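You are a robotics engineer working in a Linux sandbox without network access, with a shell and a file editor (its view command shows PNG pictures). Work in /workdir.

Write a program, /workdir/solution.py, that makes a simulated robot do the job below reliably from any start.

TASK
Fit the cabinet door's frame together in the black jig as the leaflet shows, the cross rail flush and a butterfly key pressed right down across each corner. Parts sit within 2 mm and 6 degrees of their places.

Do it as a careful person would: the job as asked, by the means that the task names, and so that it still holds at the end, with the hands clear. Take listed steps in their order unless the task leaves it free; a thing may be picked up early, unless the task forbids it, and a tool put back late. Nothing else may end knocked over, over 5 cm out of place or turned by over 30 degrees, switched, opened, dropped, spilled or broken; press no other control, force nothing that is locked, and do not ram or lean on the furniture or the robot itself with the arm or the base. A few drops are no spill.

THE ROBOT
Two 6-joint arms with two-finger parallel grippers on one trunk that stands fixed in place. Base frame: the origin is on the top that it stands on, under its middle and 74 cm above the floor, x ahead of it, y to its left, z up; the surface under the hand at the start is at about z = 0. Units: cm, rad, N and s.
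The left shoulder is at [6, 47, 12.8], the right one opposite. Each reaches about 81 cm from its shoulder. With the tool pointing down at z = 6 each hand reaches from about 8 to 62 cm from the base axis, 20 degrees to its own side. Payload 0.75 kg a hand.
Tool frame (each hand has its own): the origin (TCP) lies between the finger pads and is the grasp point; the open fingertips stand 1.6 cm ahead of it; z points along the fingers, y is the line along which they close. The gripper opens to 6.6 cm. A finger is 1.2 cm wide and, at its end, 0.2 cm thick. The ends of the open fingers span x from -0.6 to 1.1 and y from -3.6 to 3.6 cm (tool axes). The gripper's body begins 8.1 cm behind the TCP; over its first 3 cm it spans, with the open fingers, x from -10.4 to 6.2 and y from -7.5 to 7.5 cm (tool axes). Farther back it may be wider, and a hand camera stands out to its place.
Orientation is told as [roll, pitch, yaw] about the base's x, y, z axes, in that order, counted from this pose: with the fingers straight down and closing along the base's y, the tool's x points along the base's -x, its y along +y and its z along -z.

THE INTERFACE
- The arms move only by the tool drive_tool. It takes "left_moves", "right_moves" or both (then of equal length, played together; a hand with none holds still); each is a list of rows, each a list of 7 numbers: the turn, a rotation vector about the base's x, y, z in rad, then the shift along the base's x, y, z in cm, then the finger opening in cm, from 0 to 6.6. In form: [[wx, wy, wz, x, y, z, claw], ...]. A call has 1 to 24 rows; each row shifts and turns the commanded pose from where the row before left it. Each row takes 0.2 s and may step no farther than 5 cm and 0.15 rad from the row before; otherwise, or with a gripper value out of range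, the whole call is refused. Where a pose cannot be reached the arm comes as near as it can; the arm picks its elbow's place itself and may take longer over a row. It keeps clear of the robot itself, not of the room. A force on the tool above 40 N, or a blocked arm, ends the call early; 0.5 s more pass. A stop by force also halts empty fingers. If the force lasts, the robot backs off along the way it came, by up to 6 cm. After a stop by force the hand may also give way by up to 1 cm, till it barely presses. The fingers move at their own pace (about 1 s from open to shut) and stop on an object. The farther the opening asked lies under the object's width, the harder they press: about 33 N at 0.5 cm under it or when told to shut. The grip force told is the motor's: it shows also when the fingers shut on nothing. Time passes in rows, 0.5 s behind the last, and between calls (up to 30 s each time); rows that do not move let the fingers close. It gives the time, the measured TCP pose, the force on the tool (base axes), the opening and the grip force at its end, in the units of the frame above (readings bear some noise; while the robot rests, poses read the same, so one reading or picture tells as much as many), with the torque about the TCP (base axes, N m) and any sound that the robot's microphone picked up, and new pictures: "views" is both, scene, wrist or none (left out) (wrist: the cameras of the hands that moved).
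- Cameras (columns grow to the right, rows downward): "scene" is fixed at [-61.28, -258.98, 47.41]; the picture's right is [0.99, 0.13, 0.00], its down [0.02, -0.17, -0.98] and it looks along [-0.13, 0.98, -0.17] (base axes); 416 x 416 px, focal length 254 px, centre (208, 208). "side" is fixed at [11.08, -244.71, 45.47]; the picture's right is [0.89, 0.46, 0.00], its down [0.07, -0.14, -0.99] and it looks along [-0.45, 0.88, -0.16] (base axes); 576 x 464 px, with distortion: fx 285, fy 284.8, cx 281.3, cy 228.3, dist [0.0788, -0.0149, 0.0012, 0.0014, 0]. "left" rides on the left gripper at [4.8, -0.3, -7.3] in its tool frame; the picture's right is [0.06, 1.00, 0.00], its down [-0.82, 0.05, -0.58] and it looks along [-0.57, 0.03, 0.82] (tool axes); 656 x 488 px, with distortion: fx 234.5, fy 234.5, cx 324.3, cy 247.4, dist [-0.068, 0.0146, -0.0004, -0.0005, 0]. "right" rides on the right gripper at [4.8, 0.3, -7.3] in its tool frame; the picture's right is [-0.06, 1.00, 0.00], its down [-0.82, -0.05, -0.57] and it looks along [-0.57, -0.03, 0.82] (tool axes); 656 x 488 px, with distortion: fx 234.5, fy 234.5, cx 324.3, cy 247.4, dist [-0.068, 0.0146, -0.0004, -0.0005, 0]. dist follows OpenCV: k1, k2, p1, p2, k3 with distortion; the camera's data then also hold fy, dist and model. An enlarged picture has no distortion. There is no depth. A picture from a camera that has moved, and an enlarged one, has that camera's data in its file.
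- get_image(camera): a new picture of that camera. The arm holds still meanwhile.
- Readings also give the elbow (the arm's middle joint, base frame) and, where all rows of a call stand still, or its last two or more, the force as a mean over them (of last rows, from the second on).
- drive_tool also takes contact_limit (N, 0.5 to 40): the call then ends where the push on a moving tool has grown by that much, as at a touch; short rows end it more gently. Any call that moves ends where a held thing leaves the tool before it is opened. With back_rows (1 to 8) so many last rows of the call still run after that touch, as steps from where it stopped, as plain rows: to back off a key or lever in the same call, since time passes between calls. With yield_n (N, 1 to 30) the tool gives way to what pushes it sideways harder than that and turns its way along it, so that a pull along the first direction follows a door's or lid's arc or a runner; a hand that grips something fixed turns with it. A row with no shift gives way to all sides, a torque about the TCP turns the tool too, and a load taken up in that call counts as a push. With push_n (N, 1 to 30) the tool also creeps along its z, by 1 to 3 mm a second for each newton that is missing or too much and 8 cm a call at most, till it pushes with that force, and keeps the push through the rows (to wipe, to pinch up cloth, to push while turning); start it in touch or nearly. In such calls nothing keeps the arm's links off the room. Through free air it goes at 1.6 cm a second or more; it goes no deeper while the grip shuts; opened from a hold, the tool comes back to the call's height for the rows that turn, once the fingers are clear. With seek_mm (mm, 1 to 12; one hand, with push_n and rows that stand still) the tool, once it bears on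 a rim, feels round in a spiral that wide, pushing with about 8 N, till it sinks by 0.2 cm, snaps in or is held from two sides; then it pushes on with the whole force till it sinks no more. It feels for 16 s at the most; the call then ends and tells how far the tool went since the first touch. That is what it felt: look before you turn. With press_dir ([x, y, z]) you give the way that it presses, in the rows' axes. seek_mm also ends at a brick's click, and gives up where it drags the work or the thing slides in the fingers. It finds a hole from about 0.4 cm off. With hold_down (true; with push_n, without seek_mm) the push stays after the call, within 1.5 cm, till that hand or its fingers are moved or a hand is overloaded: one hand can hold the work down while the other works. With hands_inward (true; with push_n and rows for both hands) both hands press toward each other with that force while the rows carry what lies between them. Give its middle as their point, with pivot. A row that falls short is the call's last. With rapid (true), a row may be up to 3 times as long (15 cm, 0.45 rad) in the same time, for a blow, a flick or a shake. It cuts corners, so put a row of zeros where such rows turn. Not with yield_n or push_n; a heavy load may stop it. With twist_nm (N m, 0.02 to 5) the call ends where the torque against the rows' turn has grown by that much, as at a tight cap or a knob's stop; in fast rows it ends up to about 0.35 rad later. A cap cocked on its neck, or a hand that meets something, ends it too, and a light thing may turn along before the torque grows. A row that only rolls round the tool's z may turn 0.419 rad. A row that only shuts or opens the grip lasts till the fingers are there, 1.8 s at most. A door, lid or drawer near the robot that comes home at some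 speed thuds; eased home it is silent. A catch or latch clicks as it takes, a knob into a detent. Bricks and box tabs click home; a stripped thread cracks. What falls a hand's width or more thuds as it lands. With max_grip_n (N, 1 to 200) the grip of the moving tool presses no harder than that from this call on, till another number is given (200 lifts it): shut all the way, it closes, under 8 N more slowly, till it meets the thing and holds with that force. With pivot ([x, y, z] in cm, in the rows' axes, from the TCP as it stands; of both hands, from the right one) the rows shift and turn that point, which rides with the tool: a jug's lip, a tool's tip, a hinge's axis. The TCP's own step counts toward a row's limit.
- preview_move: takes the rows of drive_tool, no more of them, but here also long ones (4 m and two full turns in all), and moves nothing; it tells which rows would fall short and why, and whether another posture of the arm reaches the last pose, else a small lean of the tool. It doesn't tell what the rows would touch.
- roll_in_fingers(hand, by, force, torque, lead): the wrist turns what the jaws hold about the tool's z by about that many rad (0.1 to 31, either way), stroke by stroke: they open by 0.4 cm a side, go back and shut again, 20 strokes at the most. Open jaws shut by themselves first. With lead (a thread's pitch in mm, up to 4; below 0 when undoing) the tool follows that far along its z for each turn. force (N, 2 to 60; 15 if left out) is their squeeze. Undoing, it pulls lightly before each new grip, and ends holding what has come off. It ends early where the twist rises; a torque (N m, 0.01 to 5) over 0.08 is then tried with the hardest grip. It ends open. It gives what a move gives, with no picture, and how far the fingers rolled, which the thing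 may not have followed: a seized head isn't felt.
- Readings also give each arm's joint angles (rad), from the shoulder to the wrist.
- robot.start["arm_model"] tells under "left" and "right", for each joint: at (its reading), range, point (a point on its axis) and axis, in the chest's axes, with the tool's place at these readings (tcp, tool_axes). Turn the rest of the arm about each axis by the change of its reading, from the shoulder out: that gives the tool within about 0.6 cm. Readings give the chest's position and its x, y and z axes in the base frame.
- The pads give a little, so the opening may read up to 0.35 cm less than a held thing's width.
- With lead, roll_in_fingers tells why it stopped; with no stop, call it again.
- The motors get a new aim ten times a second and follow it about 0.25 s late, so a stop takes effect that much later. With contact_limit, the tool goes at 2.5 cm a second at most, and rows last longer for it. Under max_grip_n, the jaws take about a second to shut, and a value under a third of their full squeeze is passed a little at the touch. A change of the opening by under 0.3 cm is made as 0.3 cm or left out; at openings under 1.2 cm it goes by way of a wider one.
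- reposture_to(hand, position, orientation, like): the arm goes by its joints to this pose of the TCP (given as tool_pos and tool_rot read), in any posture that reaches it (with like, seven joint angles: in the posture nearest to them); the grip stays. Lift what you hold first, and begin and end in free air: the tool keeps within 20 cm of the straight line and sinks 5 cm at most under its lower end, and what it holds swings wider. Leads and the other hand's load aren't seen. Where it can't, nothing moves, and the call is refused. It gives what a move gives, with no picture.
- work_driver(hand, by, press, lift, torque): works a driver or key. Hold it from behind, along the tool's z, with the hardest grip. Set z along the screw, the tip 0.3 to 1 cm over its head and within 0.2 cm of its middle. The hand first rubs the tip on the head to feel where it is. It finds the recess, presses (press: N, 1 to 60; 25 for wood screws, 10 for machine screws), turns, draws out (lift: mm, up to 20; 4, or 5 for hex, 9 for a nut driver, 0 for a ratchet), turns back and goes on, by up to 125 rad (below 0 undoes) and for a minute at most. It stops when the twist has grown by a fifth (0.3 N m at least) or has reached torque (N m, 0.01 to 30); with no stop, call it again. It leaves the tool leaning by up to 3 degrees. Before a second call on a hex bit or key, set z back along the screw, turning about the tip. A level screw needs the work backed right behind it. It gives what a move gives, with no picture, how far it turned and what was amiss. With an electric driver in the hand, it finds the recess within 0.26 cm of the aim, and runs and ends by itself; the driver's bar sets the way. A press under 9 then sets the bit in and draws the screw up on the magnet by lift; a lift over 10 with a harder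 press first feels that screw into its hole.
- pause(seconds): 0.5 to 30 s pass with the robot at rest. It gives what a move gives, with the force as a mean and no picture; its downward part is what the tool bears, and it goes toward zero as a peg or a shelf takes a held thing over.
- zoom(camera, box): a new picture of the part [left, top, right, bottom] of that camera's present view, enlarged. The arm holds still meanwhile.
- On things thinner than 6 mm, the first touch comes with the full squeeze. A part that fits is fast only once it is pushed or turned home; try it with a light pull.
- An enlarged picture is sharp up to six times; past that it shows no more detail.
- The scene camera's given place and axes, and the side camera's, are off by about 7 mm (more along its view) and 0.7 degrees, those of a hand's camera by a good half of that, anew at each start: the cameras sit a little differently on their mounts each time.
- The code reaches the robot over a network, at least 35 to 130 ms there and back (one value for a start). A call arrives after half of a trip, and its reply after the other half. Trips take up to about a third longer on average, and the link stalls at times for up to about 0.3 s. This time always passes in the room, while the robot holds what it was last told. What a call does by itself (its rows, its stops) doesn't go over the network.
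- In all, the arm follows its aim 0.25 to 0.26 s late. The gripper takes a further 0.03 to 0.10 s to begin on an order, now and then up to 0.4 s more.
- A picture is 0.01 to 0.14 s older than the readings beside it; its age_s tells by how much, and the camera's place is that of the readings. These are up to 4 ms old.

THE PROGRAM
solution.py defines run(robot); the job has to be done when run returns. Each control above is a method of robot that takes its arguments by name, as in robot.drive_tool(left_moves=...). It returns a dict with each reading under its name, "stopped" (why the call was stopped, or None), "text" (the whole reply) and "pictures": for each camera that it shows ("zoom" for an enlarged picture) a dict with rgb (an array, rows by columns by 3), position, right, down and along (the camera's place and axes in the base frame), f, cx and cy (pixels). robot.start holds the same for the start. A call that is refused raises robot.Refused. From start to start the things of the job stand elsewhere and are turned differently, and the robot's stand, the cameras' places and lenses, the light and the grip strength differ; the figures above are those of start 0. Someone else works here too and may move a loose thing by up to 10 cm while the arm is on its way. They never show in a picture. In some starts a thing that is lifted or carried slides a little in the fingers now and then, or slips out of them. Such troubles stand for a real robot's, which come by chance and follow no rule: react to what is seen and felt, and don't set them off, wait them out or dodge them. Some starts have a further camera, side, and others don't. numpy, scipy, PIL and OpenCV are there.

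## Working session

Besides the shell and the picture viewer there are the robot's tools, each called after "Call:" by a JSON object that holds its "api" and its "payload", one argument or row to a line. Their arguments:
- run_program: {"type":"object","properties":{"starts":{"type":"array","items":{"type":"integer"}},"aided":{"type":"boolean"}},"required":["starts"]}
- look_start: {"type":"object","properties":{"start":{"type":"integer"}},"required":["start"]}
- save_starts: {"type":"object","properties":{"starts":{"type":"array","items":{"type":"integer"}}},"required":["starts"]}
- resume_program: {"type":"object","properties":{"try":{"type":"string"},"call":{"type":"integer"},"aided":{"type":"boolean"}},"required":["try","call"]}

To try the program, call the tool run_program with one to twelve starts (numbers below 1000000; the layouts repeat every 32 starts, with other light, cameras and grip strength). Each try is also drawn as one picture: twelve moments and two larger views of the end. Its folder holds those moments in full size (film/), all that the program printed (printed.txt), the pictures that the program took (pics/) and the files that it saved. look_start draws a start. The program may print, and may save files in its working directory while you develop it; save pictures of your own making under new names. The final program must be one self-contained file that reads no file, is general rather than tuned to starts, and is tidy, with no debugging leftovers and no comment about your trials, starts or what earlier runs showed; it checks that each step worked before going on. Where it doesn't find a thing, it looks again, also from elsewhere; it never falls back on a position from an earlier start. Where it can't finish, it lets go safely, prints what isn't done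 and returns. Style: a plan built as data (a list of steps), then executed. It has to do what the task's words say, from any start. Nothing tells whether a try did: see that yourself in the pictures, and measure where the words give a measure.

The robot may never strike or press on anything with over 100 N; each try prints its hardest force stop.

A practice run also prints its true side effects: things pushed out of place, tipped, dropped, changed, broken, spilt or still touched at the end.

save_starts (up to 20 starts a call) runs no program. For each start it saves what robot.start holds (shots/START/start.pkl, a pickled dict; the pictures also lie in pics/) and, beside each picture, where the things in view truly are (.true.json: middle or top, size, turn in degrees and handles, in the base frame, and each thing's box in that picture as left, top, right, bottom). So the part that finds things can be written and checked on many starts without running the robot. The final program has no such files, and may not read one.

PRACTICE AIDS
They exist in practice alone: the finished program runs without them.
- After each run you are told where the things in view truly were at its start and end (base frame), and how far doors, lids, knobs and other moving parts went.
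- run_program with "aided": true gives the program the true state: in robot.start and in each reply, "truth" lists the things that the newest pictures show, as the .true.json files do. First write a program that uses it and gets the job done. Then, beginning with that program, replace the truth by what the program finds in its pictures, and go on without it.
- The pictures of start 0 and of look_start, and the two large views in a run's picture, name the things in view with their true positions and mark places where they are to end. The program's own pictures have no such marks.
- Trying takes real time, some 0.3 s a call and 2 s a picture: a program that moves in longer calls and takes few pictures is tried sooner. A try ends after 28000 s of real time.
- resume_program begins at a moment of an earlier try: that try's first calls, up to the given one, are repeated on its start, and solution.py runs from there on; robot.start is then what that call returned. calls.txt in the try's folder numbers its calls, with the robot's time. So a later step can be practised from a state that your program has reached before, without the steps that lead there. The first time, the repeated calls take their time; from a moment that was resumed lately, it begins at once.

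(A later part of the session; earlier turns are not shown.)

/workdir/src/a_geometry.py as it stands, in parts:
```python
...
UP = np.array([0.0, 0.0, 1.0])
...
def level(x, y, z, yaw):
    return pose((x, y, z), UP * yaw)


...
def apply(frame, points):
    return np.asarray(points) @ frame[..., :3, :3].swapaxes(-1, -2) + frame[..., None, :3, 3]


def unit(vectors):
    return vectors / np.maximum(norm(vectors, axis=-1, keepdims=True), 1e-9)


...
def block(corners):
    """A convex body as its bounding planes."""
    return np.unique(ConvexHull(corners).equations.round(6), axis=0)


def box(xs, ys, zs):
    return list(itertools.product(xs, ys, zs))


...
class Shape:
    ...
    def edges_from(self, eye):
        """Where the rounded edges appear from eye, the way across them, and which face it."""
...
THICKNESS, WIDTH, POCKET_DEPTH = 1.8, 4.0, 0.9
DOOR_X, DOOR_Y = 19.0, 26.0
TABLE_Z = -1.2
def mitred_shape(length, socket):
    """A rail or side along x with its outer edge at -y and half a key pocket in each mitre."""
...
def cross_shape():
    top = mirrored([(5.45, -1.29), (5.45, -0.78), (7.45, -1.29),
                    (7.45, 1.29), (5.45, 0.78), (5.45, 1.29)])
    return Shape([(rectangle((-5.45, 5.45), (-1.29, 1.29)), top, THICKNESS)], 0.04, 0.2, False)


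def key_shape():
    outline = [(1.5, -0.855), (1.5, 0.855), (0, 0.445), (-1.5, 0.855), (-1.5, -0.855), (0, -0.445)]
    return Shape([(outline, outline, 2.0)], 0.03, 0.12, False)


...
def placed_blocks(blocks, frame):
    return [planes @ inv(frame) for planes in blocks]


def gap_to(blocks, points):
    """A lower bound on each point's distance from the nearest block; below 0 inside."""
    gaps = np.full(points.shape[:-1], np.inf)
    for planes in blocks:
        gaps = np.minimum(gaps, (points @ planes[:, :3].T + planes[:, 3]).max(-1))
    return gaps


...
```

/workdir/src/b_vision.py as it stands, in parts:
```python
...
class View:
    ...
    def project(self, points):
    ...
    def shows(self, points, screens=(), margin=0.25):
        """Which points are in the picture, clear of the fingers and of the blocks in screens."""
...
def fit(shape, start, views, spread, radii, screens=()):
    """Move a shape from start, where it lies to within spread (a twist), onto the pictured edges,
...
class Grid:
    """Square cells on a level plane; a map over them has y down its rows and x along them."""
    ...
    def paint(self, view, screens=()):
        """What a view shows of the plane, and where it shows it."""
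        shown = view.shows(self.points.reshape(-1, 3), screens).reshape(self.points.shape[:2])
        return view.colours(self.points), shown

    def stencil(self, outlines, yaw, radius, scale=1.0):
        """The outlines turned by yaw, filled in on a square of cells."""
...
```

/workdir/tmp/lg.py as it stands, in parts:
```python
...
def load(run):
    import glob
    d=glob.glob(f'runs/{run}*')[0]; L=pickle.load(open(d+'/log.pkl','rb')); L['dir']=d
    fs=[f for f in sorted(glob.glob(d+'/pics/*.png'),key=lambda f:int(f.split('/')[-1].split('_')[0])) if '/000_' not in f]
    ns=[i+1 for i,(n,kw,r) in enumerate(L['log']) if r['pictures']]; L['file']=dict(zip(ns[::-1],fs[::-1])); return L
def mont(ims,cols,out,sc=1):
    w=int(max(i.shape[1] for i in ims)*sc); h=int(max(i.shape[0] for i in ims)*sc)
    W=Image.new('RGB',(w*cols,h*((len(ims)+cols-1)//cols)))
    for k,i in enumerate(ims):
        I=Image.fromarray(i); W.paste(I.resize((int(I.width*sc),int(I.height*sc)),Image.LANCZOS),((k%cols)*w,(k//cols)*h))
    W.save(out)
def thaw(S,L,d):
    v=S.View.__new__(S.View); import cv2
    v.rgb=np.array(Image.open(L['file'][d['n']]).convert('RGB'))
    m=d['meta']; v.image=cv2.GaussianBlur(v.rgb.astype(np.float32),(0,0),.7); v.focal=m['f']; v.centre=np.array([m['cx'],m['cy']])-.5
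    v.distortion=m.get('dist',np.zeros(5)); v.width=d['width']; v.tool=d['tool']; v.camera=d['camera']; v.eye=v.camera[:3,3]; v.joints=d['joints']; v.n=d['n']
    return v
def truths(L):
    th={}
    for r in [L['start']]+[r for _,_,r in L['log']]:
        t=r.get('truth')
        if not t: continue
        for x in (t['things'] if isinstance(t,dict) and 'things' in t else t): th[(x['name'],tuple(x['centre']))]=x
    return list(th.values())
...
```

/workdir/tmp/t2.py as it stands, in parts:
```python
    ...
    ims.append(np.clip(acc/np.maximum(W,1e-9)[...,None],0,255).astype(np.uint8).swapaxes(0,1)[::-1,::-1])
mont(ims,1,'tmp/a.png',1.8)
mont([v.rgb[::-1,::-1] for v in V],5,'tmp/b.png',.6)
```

```bash
cd /workdir; cat tmp/layouts.txt | head -40; cat > tmp/t3.py <<'E'
import sys; sys.path[:0]=['tmp']
from lg import *; import solution as S, cv2
ims=[]
for run in sys.argv[1:]:
    L=load(run)
    V=[thaw(S,L,d) for n in L['notes'] if n[0]=='survey' for d in n[3]]
    g=S.Grid((-42,-70),(40,80),S.TABLE_Z+1.8,.2)
    acc=0; W=0
    for v in V:
        c,s=g.paint(v); d=g.points-v.eye; w=s*(abs(d[...,2])/S.norm(d,axis=2))**12
        acc=acc+c*w[...,None]; W=W+w
    ims.append(np.clip(acc/np.maximum(W,1e-9)[...,None],0,255).astype(np.uint8).swapaxes(0,1)[::-1,::-1])
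mont(ims,2,'tmp/a.png',1.2)
E
python tmp/t3.py 015_start7 015_start9 015_start12 015_start20 015_start22 015_start28
```

```text
0 ['scene', 'right', 'left', 'side'] L [28.7, 1.85, 21.32] R [33.21, -25.3, 21.62]
     cabinet door leaflet [62.0, -3.3, 13.3] [42.0, 19.3, 26.5] -89.0 0
     long maple rail [34.6, 17.5, 0.9] [25.8, 4.0, 1.8] 175.0 0
     long maple rail [37.6, 25.2, 0.9] [25.8, 4.0, 1.8] 1.0 0
     short maple side [28.0, -26.0, 0.9] [18.8, 4.0, 1.8] -5.0 0
     short maple side [39.4, -33.7, 0.9] [18.8, 4.0, 1.8] 172.0 0
     walnut butterfly key [22.2, -44.6, 1.0] [3.0, 1.7, 2.0] 51.0 0
     walnut butterfly key [25.3, -38.2, 1.0] [3.0, 1.7, 2.0] 110.0 0
     walnut butterfly key [35.6, -47.4, 1.0] [3.0, 1.7, 2.0] 120.0 0
     walnut butterfly key [43.2, -39.6, 1.0] [3.0, 1.7, 2.0] 5.0 0
     walnut cross rail [28.7, 37.5, 0.9] [14.9, 2.6, 1.8] 178.0 0
1 ['scene', 'right', 'left', 'side'] L [33.01, 12.34, 21.47] R [35.13, -22.56, 21.53]
     cabinet door leaflet [56.5, -5.5, 13.3] [42.0, 19.3, 26.5] -91.0 0
     long maple rail [34.0, 27.9, 0.9] [25.8, 4.0, 1.8] -6.0 0
     long maple rail [39.8, 20.1, 0.9] [25.8, 4.0, 1.8] -1.0 0
     new sanding sleeve [26.0, 48.5, 3.8] [4.4, 4.4, 7.6] -90.0 0
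     short maple side [24.5, -20.0, 0.9] [18.8, 4.0, 1.8] 0.0 0
     short maple side [28.2, -29.2, 0.9] [18.8, 4.0, 1.8] -171.0 0
     walnut butterfly key [13.9, -27.9, 1.0] [3.0, 1.7, 2.0] -71.0 0
     walnut butterfly key [32.2, -37.0, 1.0] [3.0, 1.7, 2.0] -12.0 0
     walnut butterfly key [43.3, -36.5, 1.0] [3.0, 1.7, 2.0] 79.0 0
     walnut butterfly key [49.8, -34.0, 1.0] [3.0, 1.7, 2.0] -1.0 0
     walnut cross rail [39.7, 37.7, 0.9] [14.9, 2.6, 1.8] -26.0 0
2 ['scene', 'right', 'left', 'side'] L [28.74, -0.14, 21.28] R [27.64, -40.62, 24.13]
     cabinet door leaflet [61.7, -27.1, 13.3] [42.0, 19.3, 26.5] -87.0 0
     long maple rail [21.4, 5.0, 0.9] [25.8, 4.0, 1.8] -162.0 0
     long maple rail [27.1, -5.9, 0.9] [25.8, 4.0, 1.8] 0.0 0
     new sanding sleeve [31.0, 23.5, 3.8] [4.4, 4.4, 7.6] -90.0 0
     short maple side [13.0, -66.7, 0.9] [18.8, 4.0, 1.8] 167.0 0
     short maple side [15.5, -28.2, 0.9] [18.8, 4.0, 1.8] -121.0 0
     walnut butterfly key [16.2, -55.3, 1.0] [3.0, 1.7, 2.0] 68.0 0
     walnut butterfly key [33.4, -54.3, 1.0] [3.0, 1.7, 2.0] 80.0 0
     walnut butterfly key [45.1, -46.2, 1.0] [3.0, 1.7, 2.0] -95.0 0
     walnut butterfly key [51.8, -69.8, 1.0] [3.0, 1.7, 2.0] -156.0 0
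     walnut cross rail [45.0, 12.9, 0.9] [14.9, 2.6, 1.8] 149.0 0
     worn sanding sleeve [38.0, 41.0, 12.4] [4.4, 4.4, 7.6] -90.0 0
3 ['scene', 'right', 'left', 'side'] L [33.81, 9.8, 21.41] R [35.54, -21.68, 21.52]
     cabinet door leaflet [57.1, -1.7, 13.3] [42.0, 19.3, 26.5] -92.0 0
     long maple rail [31.5, 21.5, 0.9] [25.8, 4.0, 1.8] 0.0 0
     long maple rail [38.6, 28.5, 0.9] [25.8, 4.0, 1.8] 1.0 0
```

View /workdir/tmp/a.png

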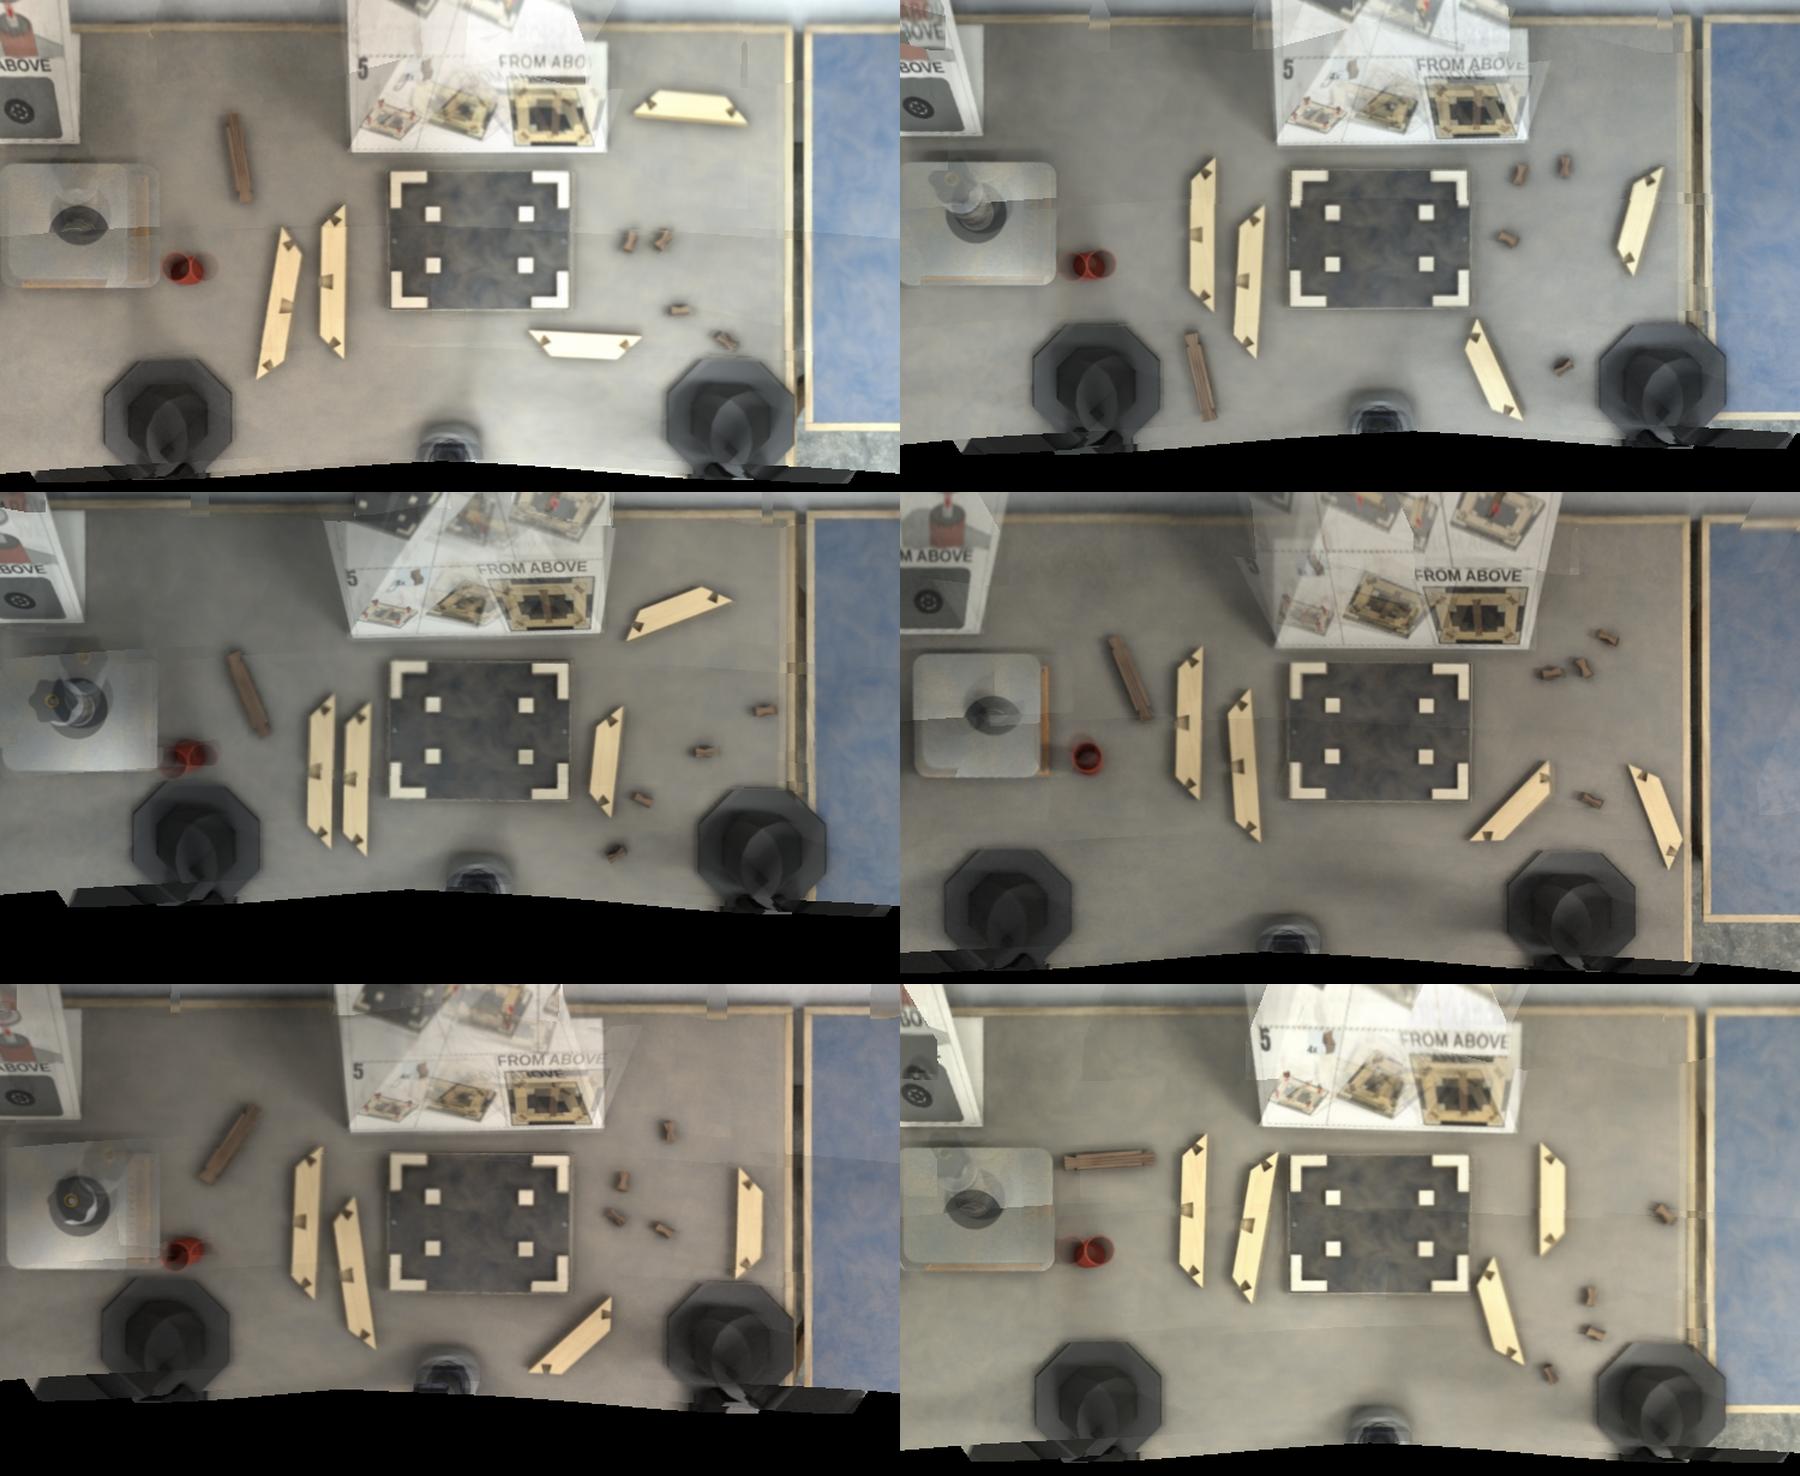

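```bash
cd /workdir; cat > tmp/t4.py <<'E'
import sys; sys.path[:0]=['tmp']
from lg import *; import solution as S, cv2, time
runs=['012_start0','012_start2','014_start16']+['015_start%d'%i for i in (7,9,12,14,19,20,22,27,28,29)]
ims=[]
for run in runs:
    L=load(run)
    N=[n for n in L['notes'] if n[0]=='survey']
    V=[thaw(S,L,d) for n in N for d in n[3]]
    B=N[-1][2]
    g=S.Grid((-42,-70),(40,80),S.TABLE_Z+1.8,.2)
    acc=0; W=0; t=time.time()
    for v in V:
        c,s=g.paint(v); d=g.points-v.eye; w=s*(abs(d[...,2])/S.norm(d,axis=2))**12
        acc=acc+c*w[...,None]; W=W+w
    top=np.clip(acc/np.maximum(W,1e-9)[...,None],0,255)
    bg=cv2.medianBlur(top.astype(np.uint8),101)
    rel=np.log(top+10)-np.log(bg+10.)
    out=[]
    for x in truths(L):
        if 'maple' in x['name'] or 'walnut' in x['name'] or 'new' in x['name']:
            p=S.apply(B,x['centre'])[0]; i,j=int((p[1]+70)/.2),int((p[0]+42)/.2)
            if 'long' in x['name']:
                a=np.radians(x['turn'] if 'turn' in x else 0); j+=int(25*np.cos(a)); i+=int(25*np.sin(a))
            if i>745: continue
            r=rel[i-2:i+3,j-2:j+3].mean((0,1)); out.append('%s %.2f/%.2f/%.2f'%(x['name'].split()[-1][0]+x['name'][0],r.mean(),r[0]-r[1],r[0]-r[2]))
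    print(run,'%.1fs'%(time.time()-t),' '.join(sorted(out)))
    if run in('015_start7','015_start28'):
        for f,s in ((rel.mean(2),150),(rel[...,0]-rel[...,1],500),(rel[...,0]-rel[...,2],300)):
            ims.append(np.dstack([np.clip(128+s*f,0,255).astype(np.uint8).T[::-1,::-1]]*3))
print(truths(L)[0])
mont([ims[i] for i in (0,3,1,4,2,5)],2,'tmp/a.png',1.1)
E
python tmp/t4.py 2>&1 | cut -c1-260
```

```text
012_start0 2.0s bm -0.02/0.01/0.02 kw -0.16/0.01/0.01 kw -0.19/0.02/0.04 kw -0.24/0.10/0.19 kw -0.28/0.04/0.07 rl 0.40/0.07/0.22 rl 0.46/0.06/0.19 rw -0.22/0.13/0.22 sn -0.89/0.65/0.75 ss 0.39/0.05/0.19 ss 0.39/0.06/0.20
012_start2 1.7s kw -0.22/0.11/0.19 kw -0.26/0.11/0.19 kw -0.41/0.12/0.20 kw -0.93/0.12/0.21 rl 0.39/0.05/0.20 rl 0.45/0.00/0.15 rw -0.37/0.15/0.25 sn -0.65/0.57/0.65 ss 0.28/-0.04/-0.01 ss 0.37/-0.04/0.06
014_start16 1.7s bm 0.06/0.04/0.07 kw -0.25/0.11/0.22 kw -0.25/0.13/0.23 kw -0.31/0.08/0.12 kw -0.65/0.10/0.19 rl 0.34/0.02/0.17 rl 0.54/-0.01/0.10 rw -0.21/0.13/0.22 sn -0.44/0.52/0.61 ss 0.37/0.04/0.17 ss 0.41/0.04/0.16
015_start7 1.7s bm 0.02/0.07/0.14 kw -0.25/0.11/0.20 kw -0.29/0.12/0.21 kw -0.34/0.10/0.16 kw -0.35/0.12/0.21 rl 0.36/0.07/0.22 rl 0.41/0.06/0.21 rw -0.28/0.13/0.21 sn -0.65/0.58/0.66 ss 0.26/0.00/-0.01 ss 0.29/0.01/0.10
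015_start9 1.6s bm 0.20/-0.01/0.00 kw -0.24/0.12/0.21 kw -0.25/0.11/0.19 kw -0.29/0.11/0.19 kw -0.42/0.11/0.18 rl 0.36/0.06/0.22 rl 0.46/0.04/0.16 rw -0.22/0.12/0.21 sn -0.78/0.68/0.79 ss 0.32/0.05/0.18 ss 0.34/0.04/0.16
015_start12 1.5s bm -0.04/0.01/0.02 kw -0.18/0.05/0.06 kw -0.22/0.11/0.18 kw -0.27/0.05/0.09 kw -0.28/0.06/0.12 rl 0.41/0.08/0.23 rl 0.53/0.06/0.17 rw -0.31/0.14/0.24 sn -0.69/0.68/0.80 ss 0.39/0.07/0.22 ss 0.45/0.07/0.21
015_start14 1.6s bm 0.05/0.07/0.14 kw -0.21/0.01/0.01 kw -0.23/-0.00/-0.01 kw -0.42/0.05/0.06 kw -0.42/0.10/0.17 rl 0.41/0.07/0.22 rl 0.42/0.07/0.22 rw -0.26/0.13/0.22 sn -0.52/0.58/0.67 ss 0.36/-0.01/0.11 ss 0.37/0.01/0.15
015_start19 1.7s bm 0.11/-0.01/-0.02 kw -0.21/0.06/0.09 kw -0.32/0.12/0.22 kw -0.43/0.10/0.16 kw -0.55/0.04/0.05 rl 0.43/0.07/0.22 rl 0.47/0.07/0.23 rw -0.31/0.12/0.21 sn -0.36/0.39/0.45 ss 0.41/0.08/0.23 ss 0.45/0.07/0.21
015_start20 1.6s bm 0.21/-0.02/-0.05 kw -0.25/0.12/0.21 kw -0.30/0.12/0.21 kw -0.31/0.12/0.20 kw -0.41/0.11/0.16 rl 0.41/0.07/0.22 rl 0.42/0.06/0.21 rw -0.29/0.13/0.22 sn -0.75/0.28/0.29 ss 0.39/0.06/0.22 ss 0.40/0.06/0.20
015_start22 1.5s bm 0.52/-0.01/-0.03 kw -0.26/0.00/-0.00 kw -0.33/-0.01/-0.01 kw -0.35/0.00/0.01 kw -0.44/0.02/0.05 rl 0.35/0.08/0.25 rl 0.46/0.06/0.18 rw -0.26/0.13/0.22 sn -0.02/0.01/0.02 ss 0.38/0.04/0.19 ss 0.38/0.06/0.21
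015_start27 1.7s bm -0.07/0.08/0.16 kw -0.13/0.02/0.04 kw -0.24/0.06/0.10 kw -0.24/0.08/0.14 kw -0.45/0.03/0.03 rl 0.36/0.07/0.22 rl 0.49/0.05/0.18 rw -0.20/0.04/0.06 sn -1.04/0.50/0.55 ss 0.42/0.04/0.17 ss 0.47/0.03/0.17
015_start28 1.7s bm -0.02/0.04/0.08 kw -0.22/0.10/0.19 kw -0.27/0.07/0.15 kw -0.34/0.07/0.12 kw -0.37/0.09/0.14 rl 0.39/0.05/0.19 rl 0.44/0.02/0.15 rw -0.37/0.03/0.04 sn -0.95/0.63/0.72 ss 0.35/0.00/0.10 ss 0.39/-0.01/0.10
015_start29 1.6s bm 0.12/-0.01/-0.01 kw -0.34/0.05/0.08 kw -0.58/0.10/0.17 kw -0.65/0.10/0.16 kw -0.68/0.05/0.08 rl 0.39/0.08/0.23 rl 0.43/0.07/0.21 rw -0.23/0.13/0.22 sn -0.60/0.57/0.66 ss 0.43/0.06/0.22 ss 0.49/0.06/0.20
{'name': 'long maple rail', 'centre': [27.6, 21.5, 0.9], 'size': [25.8, 4.0, 1.8], 'yaw': -11.0, 'tilt': 0, 'foot_top_z': [0.0, 1.8]}
```

View /workdir/tmp/a.png

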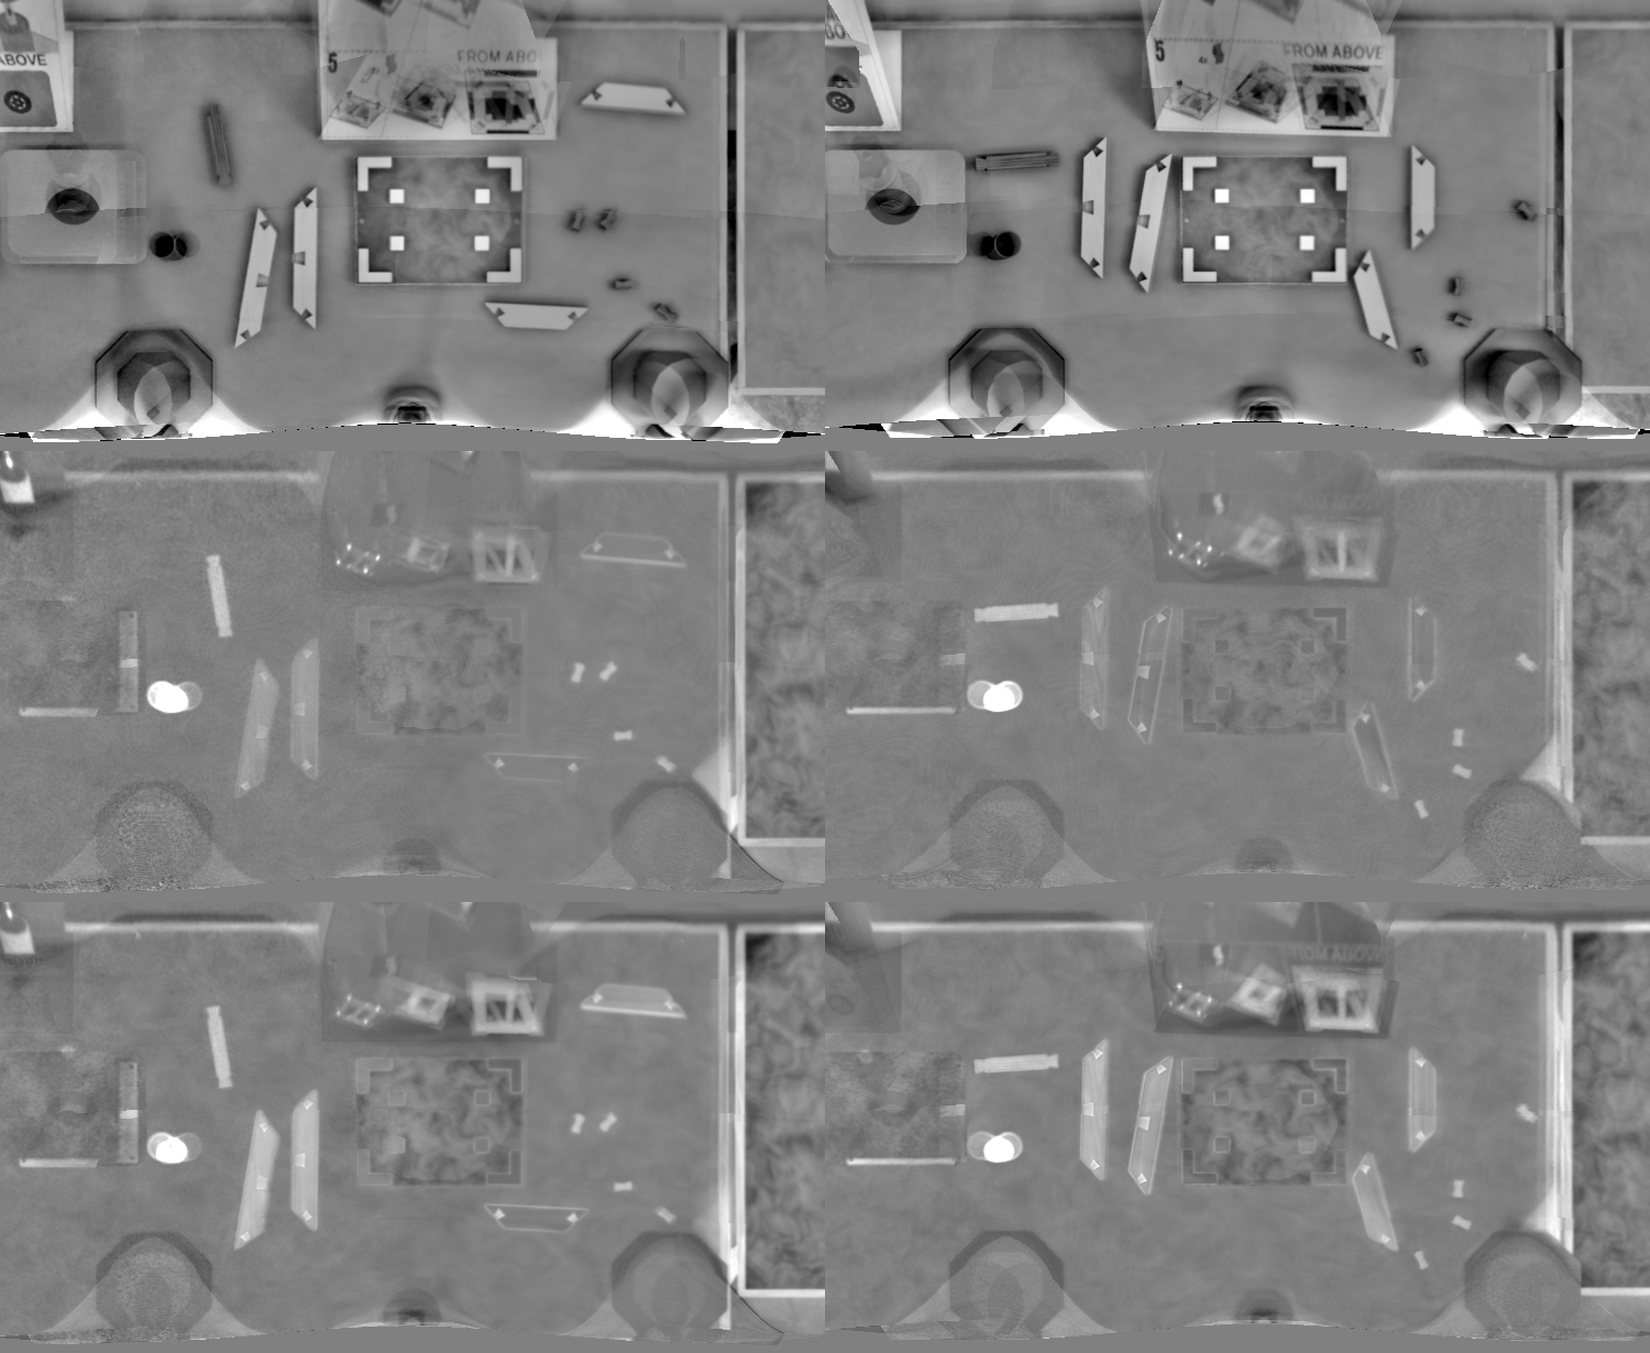

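```bash
cd /workdir; cat > src/b_finding.py <<'E'


# ------------------------------------------------------------------------------- finding things

@dataclass(eq=False)
class Kind:
    name: str
    shape: Shape
    count: int
    turns: tuple      # the turns about the vertical that leave it the same
    span: float       # its width between the fingers
    grip_yaw: float   # of the hand, against the part
    grip_spots: tuple  # where along it the fingers may hold it
    grip_height: float  # of the fingertips over its underside


RAIL = Kind("long rail", mitred_shape(DOOR_Y, True), 2, (0,), WIDTH, 0, (-2, 2, -3.5, 3.5, -5, 5), 0.45)
SIDE = Kind("short side", mitred_shape(DOOR_X, False), 2, (0,), WIDTH, 0, (0, -1.5, 1.5), 0.45)
CROSS = Kind("cross rail", cross_shape(), 1, (0, np.pi), 2.58, 0, (0, -2, 2), 0.45)
KEY = Kind("butterfly key", key_shape(), 4, (0, np.pi), 3.0, np.pi / 2, (0,), 1.05)
KINDS = (RAIL, SIDE, CROSS, KEY)


@dataclass(eq=False)
class Part:
    kind: Kind
    frame: np.ndarray

    @property
    def blocks(self):
        return placed_blocks(self.kind.shape.blocks, self.frame)

    @property
    def points(self):
        return apply(self.frame, self.kind.shape.points)


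class TopView:
    """The table from above, merged from the views that look the most steeply down on each spot."""

    def __init__(self, views, low, high, z):
        self.grid, self.views = Grid(low, high, z, 0.2), views
        total, weights = 0, 1e-9
        for view in views:
            colours, shown = self.grid.paint(view)
            weight = (shown * unit(view.eye - self.grid.points)[..., 2] ** 12)[..., None]
            total, weights = total + colours * weight, weights + weight
        shown = weights[..., 0] > 1e-4
        colours = total / weights
        colours[~shown] = np.median(colours[shown], axis=0)
        table = cv2.medianBlur(colours.astype(np.uint8), 101)
        red, green, blue = np.log((colours + 10) / (table + 10.0)).astype(np.float32).transpose(2, 0, 1)
        self.light = (red + green + blue) / 3
        self.red = 2 * red - green - blue

    def spots(self, likeness, outlines, yaws, least):
        """Scores and poses, best first, at which outlines enclose a patch of high likeness."""
        radius = norm(np.vstack(outlines), axis=1).max() + 1.5
        best, turns = np.zeros((2, *likeness.shape))
        for yaw in yaws:
            inside = self.grid.stencil(outlines, yaw, radius)
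            around = cv2.dilate(inside, np.ones((9, 9))) - inside
            scores = cv2.filter2D(likeness, -1, inside / inside.sum() - around / around.sum(),
                                  borderType=cv2.BORDER_CONSTANT)
            turns, best = np.where(scores > best, yaw, turns), np.maximum(scores, best)
        while best.max() > least:
            cell = np.unravel_index(best.argmax(), best.shape)
            yield best[cell], level(*self.grid.points[cell][:2], TABLE_Z, turns[cell])
            best[norm(self.grid.points - self.grid.points[cell], axis=2) < 2.5] = 0

    def parts(self, barred):
        """The loose parts outside the barred blocks, the surest first."""
        maple = np.clip(self.light / 0.3, 0, 1)
        walnut = np.clip(self.red / 0.3, 0, 1) * (self.light < 0.05) * (self.red < 0.6)
        candidates = []
        for kind in KINDS:
            shape = kind.shape
            yaws = np.arange(0, 2 * np.pi / len(kind.turns), 0.08 if shape.pale else 0.12)
            spots = self.spots(maple if shape.pale else walnut, shape.tops, yaws, 0.3)
            spots = (spot for spot in spots if gap_to(barred, spot[1][:3, 3] + UP) > 0)
            for score, frame in itertools.islice(spots, 8):
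                points = Part(kind, frame).points[::5]
                view = max(self.views, key=lambda view: (
                    view.shows(points) * unit(view.eye - points)[:, 2] ** 2).sum())
                seen = fit(shape, frame, [view], (1, 1, 0.1, 0.01, 0.01, 0.1), (0.8, 0.5, 0.3, 0.2))
                if seen.score > 0.6:
                    candidates.append((score * seen.score, Part(kind, seen.frame)))
                    DBG.append((kind.name, score, seen.score, seen.frame))
        parts = []
        for _, part in sorted(candidates, key=lambda candidate: -candidate[0]):
            taken = [planes for other in parts for planes in other.blocks]
            if (gap_to(taken, part.points) < 0.2).mean() < 0.3:
                parts.append(part)
        return parts
DBG = []
E
cat > build.sh <<'E'
#!/bin/sh
# build.sh MAIN [final]
cat src/a_geometry.py src/b_vision.py src/b_finding.py src/c_arm.py $1 > solution.py
[ "$2" = final ] || cat src/debug.py >> solution.py
python -c "import solution"
E
sed -i '1d' tmp/e1.py; ./build.sh tmp/e1.py
cat > tmp/t5.py <<'E'
import sys; sys.path[:0]=['tmp']
from lg import *; import solution as S, cv2, time
runs=['012_start0','012_start2','014_start16']+['015_start%d'%i for i in (7,9,12,14,19,20,22,27,28,29)]
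nm={'long maple rail':'long rail','short maple side':'short side','walnut cross rail':'cross rail','walnut butterfly key':'butterfly key'}
for run in runs:
    L=load(run)
    N=[n for n in L['notes'] if n[0]=='survey']
    V=[thaw(S,L,d) for n in N for d in n[3]]
    B=N[-1][2]; t=time.time(); S.DBG.clear()
    T=S.TopView(V,(-42,-70),(40,80),S.TABLE_Z+1.8)
    P=T.parts([S.block(S.box((-11.35,11.35),(-14.85,14.85),(-2,5)))])
    tr=[(nm[x['name']],S.apply(B,x['centre'])[0]) for x in truths(L) if x['name'] in nm]
    out=[]
    for p in P:
        d=min(S.norm(c[:2]-p.frame[:2,3]) for n,c in tr if n==p.kind.name)
        g=[x for x in S.DBG if x[3] is p.frame][0]
        out.append('%s%s %.2f %.2f'%(p.kind.name[0],'' if d<2.5 else '!(%.0f,%.0f)'%tuple(p.frame[:2,3]),g[1],g[2]))
    print(run,'%.1fs'%(time.time()-t),' | '.join(out))
E
python tmp/t5.py 2>&1 | cut -c1-330
```

```text
Traceback (most recent call last):
  File "/workdir/tmp/t5.py", line 11, in <module>
    P=T.parts([S.block(S.box((-11.35,11.35),(-14.85,14.85),(-2,5)))])
  File "/workdir/solution.py", line 475, in parts
    seen = fit(shape, frame, [view], (1, 1, 0.1, 0.01, 0.01, 0.1), (0.8, 0.5, 0.3, 0.2))
  File "/workdir/solution.py", line 781, in fit
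    NOTES.append(('fit', shape_name(shape), start, [_freeze(v) for v in views], spread, radii, list(screens), f.frame, f.score, f.count))
                                                    ~~~~~~~^^^
  File "/workdir/solution.py", line 777, in _freeze
    def _freeze(v): return dict(n=v.n, cam=v.cam, side=v.arm.side, joints=v.joints, width=v.width, tool=v.tool, camera=v.camera, meta=v.meta)
                                           ^^^^^
AttributeError: 'View' object has no attribute 'cam'
```

```bash
cd /workdir; sed -i "s/v.n=d\['n'\]/v.n=d['n']; v.cam=d['cam']; v.meta=m; v.arm=type('A',(),dict(side=d['side']))/" tmp/lg.py; python tmp/t5.py 2>&1 | cut -c1-330
```

```text
012_start0 4.6s l 0.86 0.93 | s 0.84 0.93 | s 0.83 0.86 | b 0.72 0.92 | b 0.71 0.92 | l 0.77 0.83 | b 0.71 0.89 | b 0.69 0.92 | c 0.74 0.80 | c!(-7,-53) 0.67 0.64
012_start2 4.8s l 0.88 0.93 | s 0.87 0.89 | b 0.83 0.77 | b 0.69 0.89 | b 0.75 0.79 | l 0.87 0.64 | c 0.77 0.70 | b 0.74 0.66
014_start16 4.5s s 0.84 0.92 | l 0.82 0.90 | b 0.80 0.89 | b 0.79 0.85 | b 0.73 0.88 | c 0.77 0.80 | b 0.71 0.86 | l 0.87 0.64 | s 0.81 0.66
015_start7 4.7s l 0.84 0.92 | s 0.78 0.86 | c 0.78 0.84 | b 0.69 0.89 | s 0.74 0.79 | l 0.87 0.65 | b 0.66 0.85 | b 0.75 0.73 | b 0.74 0.70 | l!(17,1) 0.53 0.62
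015_start9 4.8s l 0.87 0.94 | b 0.73 0.91 | l 0.86 0.77 | b 0.78 0.80 | b 0.74 0.81 | s 0.77 0.76 | b 0.74 0.78 | s 0.85 0.67 | c 0.77 0.74
015_start12 4.5s l 0.85 0.94 | s 0.85 0.93 | b 0.73 0.83 | c 0.81 0.73 | b 0.64 0.92 | l 0.86 0.65 | b 0.78 0.69 | b 0.77 0.69
015_start14 4.8s l 0.85 0.95 | c 0.81 0.96 | s 0.86 0.89 | s 0.84 0.90 | b 0.78 0.88 | l 0.88 0.77 | b 0.72 0.85 | b 0.70 0.85 | b 0.78 0.73
015_start19 4.7s l 0.86 0.93 | s 0.87 0.89 | l 0.88 0.77 | b 0.72 0.89 | s 0.85 0.75 | b 0.77 0.78 | b 0.77 0.75 | b 0.78 0.70 | c 0.74 0.70 | b!(35,64) 0.61 0.72 | c!(-16,-53) 0.69 0.62 | b!(35,-22) 0.59 0.63
015_start20 4.7s l 0.86 0.93 | s 0.84 0.93 | c 0.83 0.82 | b 0.78 0.85 | b 0.78 0.81 | l 0.84 0.76 | s 0.82 0.61 | b 0.71 0.68
015_start22 4.6s l!(0,29) 0.88 0.91 | l!(-9,21) 0.83 0.92 | s 0.82 0.92 | b 0.77 0.85 | b 0.77 0.84 | s 0.86 0.73 | c!(13,41) 0.75 0.81 | b 0.77 0.75 | b 0.74 0.72
015_start27 4.9s l 0.86 0.92 | s 0.88 0.84 | s 0.84 0.86 | b 0.78 0.83 | l 0.81 0.77 | b 0.69 0.89 | c 0.79 0.71 | b 0.75 0.72
015_start28 5.0s l 0.87 0.93 | l 0.80 0.84 | s 0.83 0.80 | s 0.86 0.74 | c 0.77 0.81 | b 0.75 0.82 | b 0.72 0.84 | b 0.71 0.69 | b 0.68 0.64
015_start29 4.7s l 0.85 0.93 | l 0.86 0.91 | s 0.87 0.89 | s 0.85 0.85 | b 0.80 0.84 | b 0.81 0.81 | b 0.73 0.85 | c 0.75 0.75 | b 0.79 0.71
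```

```bash
cd /workdir; sed -i 's/if seen.score > 0.6:/if seen.score > 0.3:/; s/DBG.append((kind.name, score, seen.score, seen.frame))/DBG.append((kind.name, score, seen.score, seen.frame, view))/' src/b_finding.py; ./build.sh tmp/e1.py; cat > tmp/t6.py <<'E'
import sys; sys.path[:0]=['tmp']
from lg import *; import solution as S, cv2, time
runs=['012_start2']+['015_start%d'%i for i in (12,20,22,27)]
ims=[]
for run in runs:
    L=load(run)
    N=[n for n in L['notes'] if n[0]=='survey']
    V=[thaw(S,L,d) for n in N for d in n[3]]
    S.DBG.clear()
    T=S.TopView(V,(-42,-70),(40,80),S.TABLE_Z+1.8)
    P=T.parts([S.block(S.box((-11.35,11.35),(-14.85,14.85),(-2,5)))])
    for p in P:
        g=[x for x in S.DBG if x[3] is p.frame][0]
        if g[1]>.62 and g[2]<.66:
            v=g[4]; u=v.project(p.points); c=(u.min(0)+u.max(0))/2; h=np.ptp(u,axis=0).max()/2+8; k=360/(2*h)
            M=np.array([[k,0,180-k*c[0]],[0,k,180-k*c[1]]]); im=cv2.warpAffine(v.rgb,M,(360,360),flags=cv2.INTER_CUBIC)
            pts,a,f=p.kind.shape.edges_from(S.apply(S.inv(p.frame),v.eye)[0]); W=S.apply(p.frame,pts[f]); W=W[v.shows(W)]
            for q in v.project(W)@M[:,:2].T+M[:,2]: cv2.circle(im,tuple(q.round().astype(int)),1,(0,255,0),-1)
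            cv2.putText(im,'%s %.2f %.2f'%(run[4:],g[1],g[2]),(5,20),0,.6,(255,255,0),2); ims.append(im)
mont(ims,4,'tmp/a.png')
E
python tmp/t6.py
```

```text
(no output)
```

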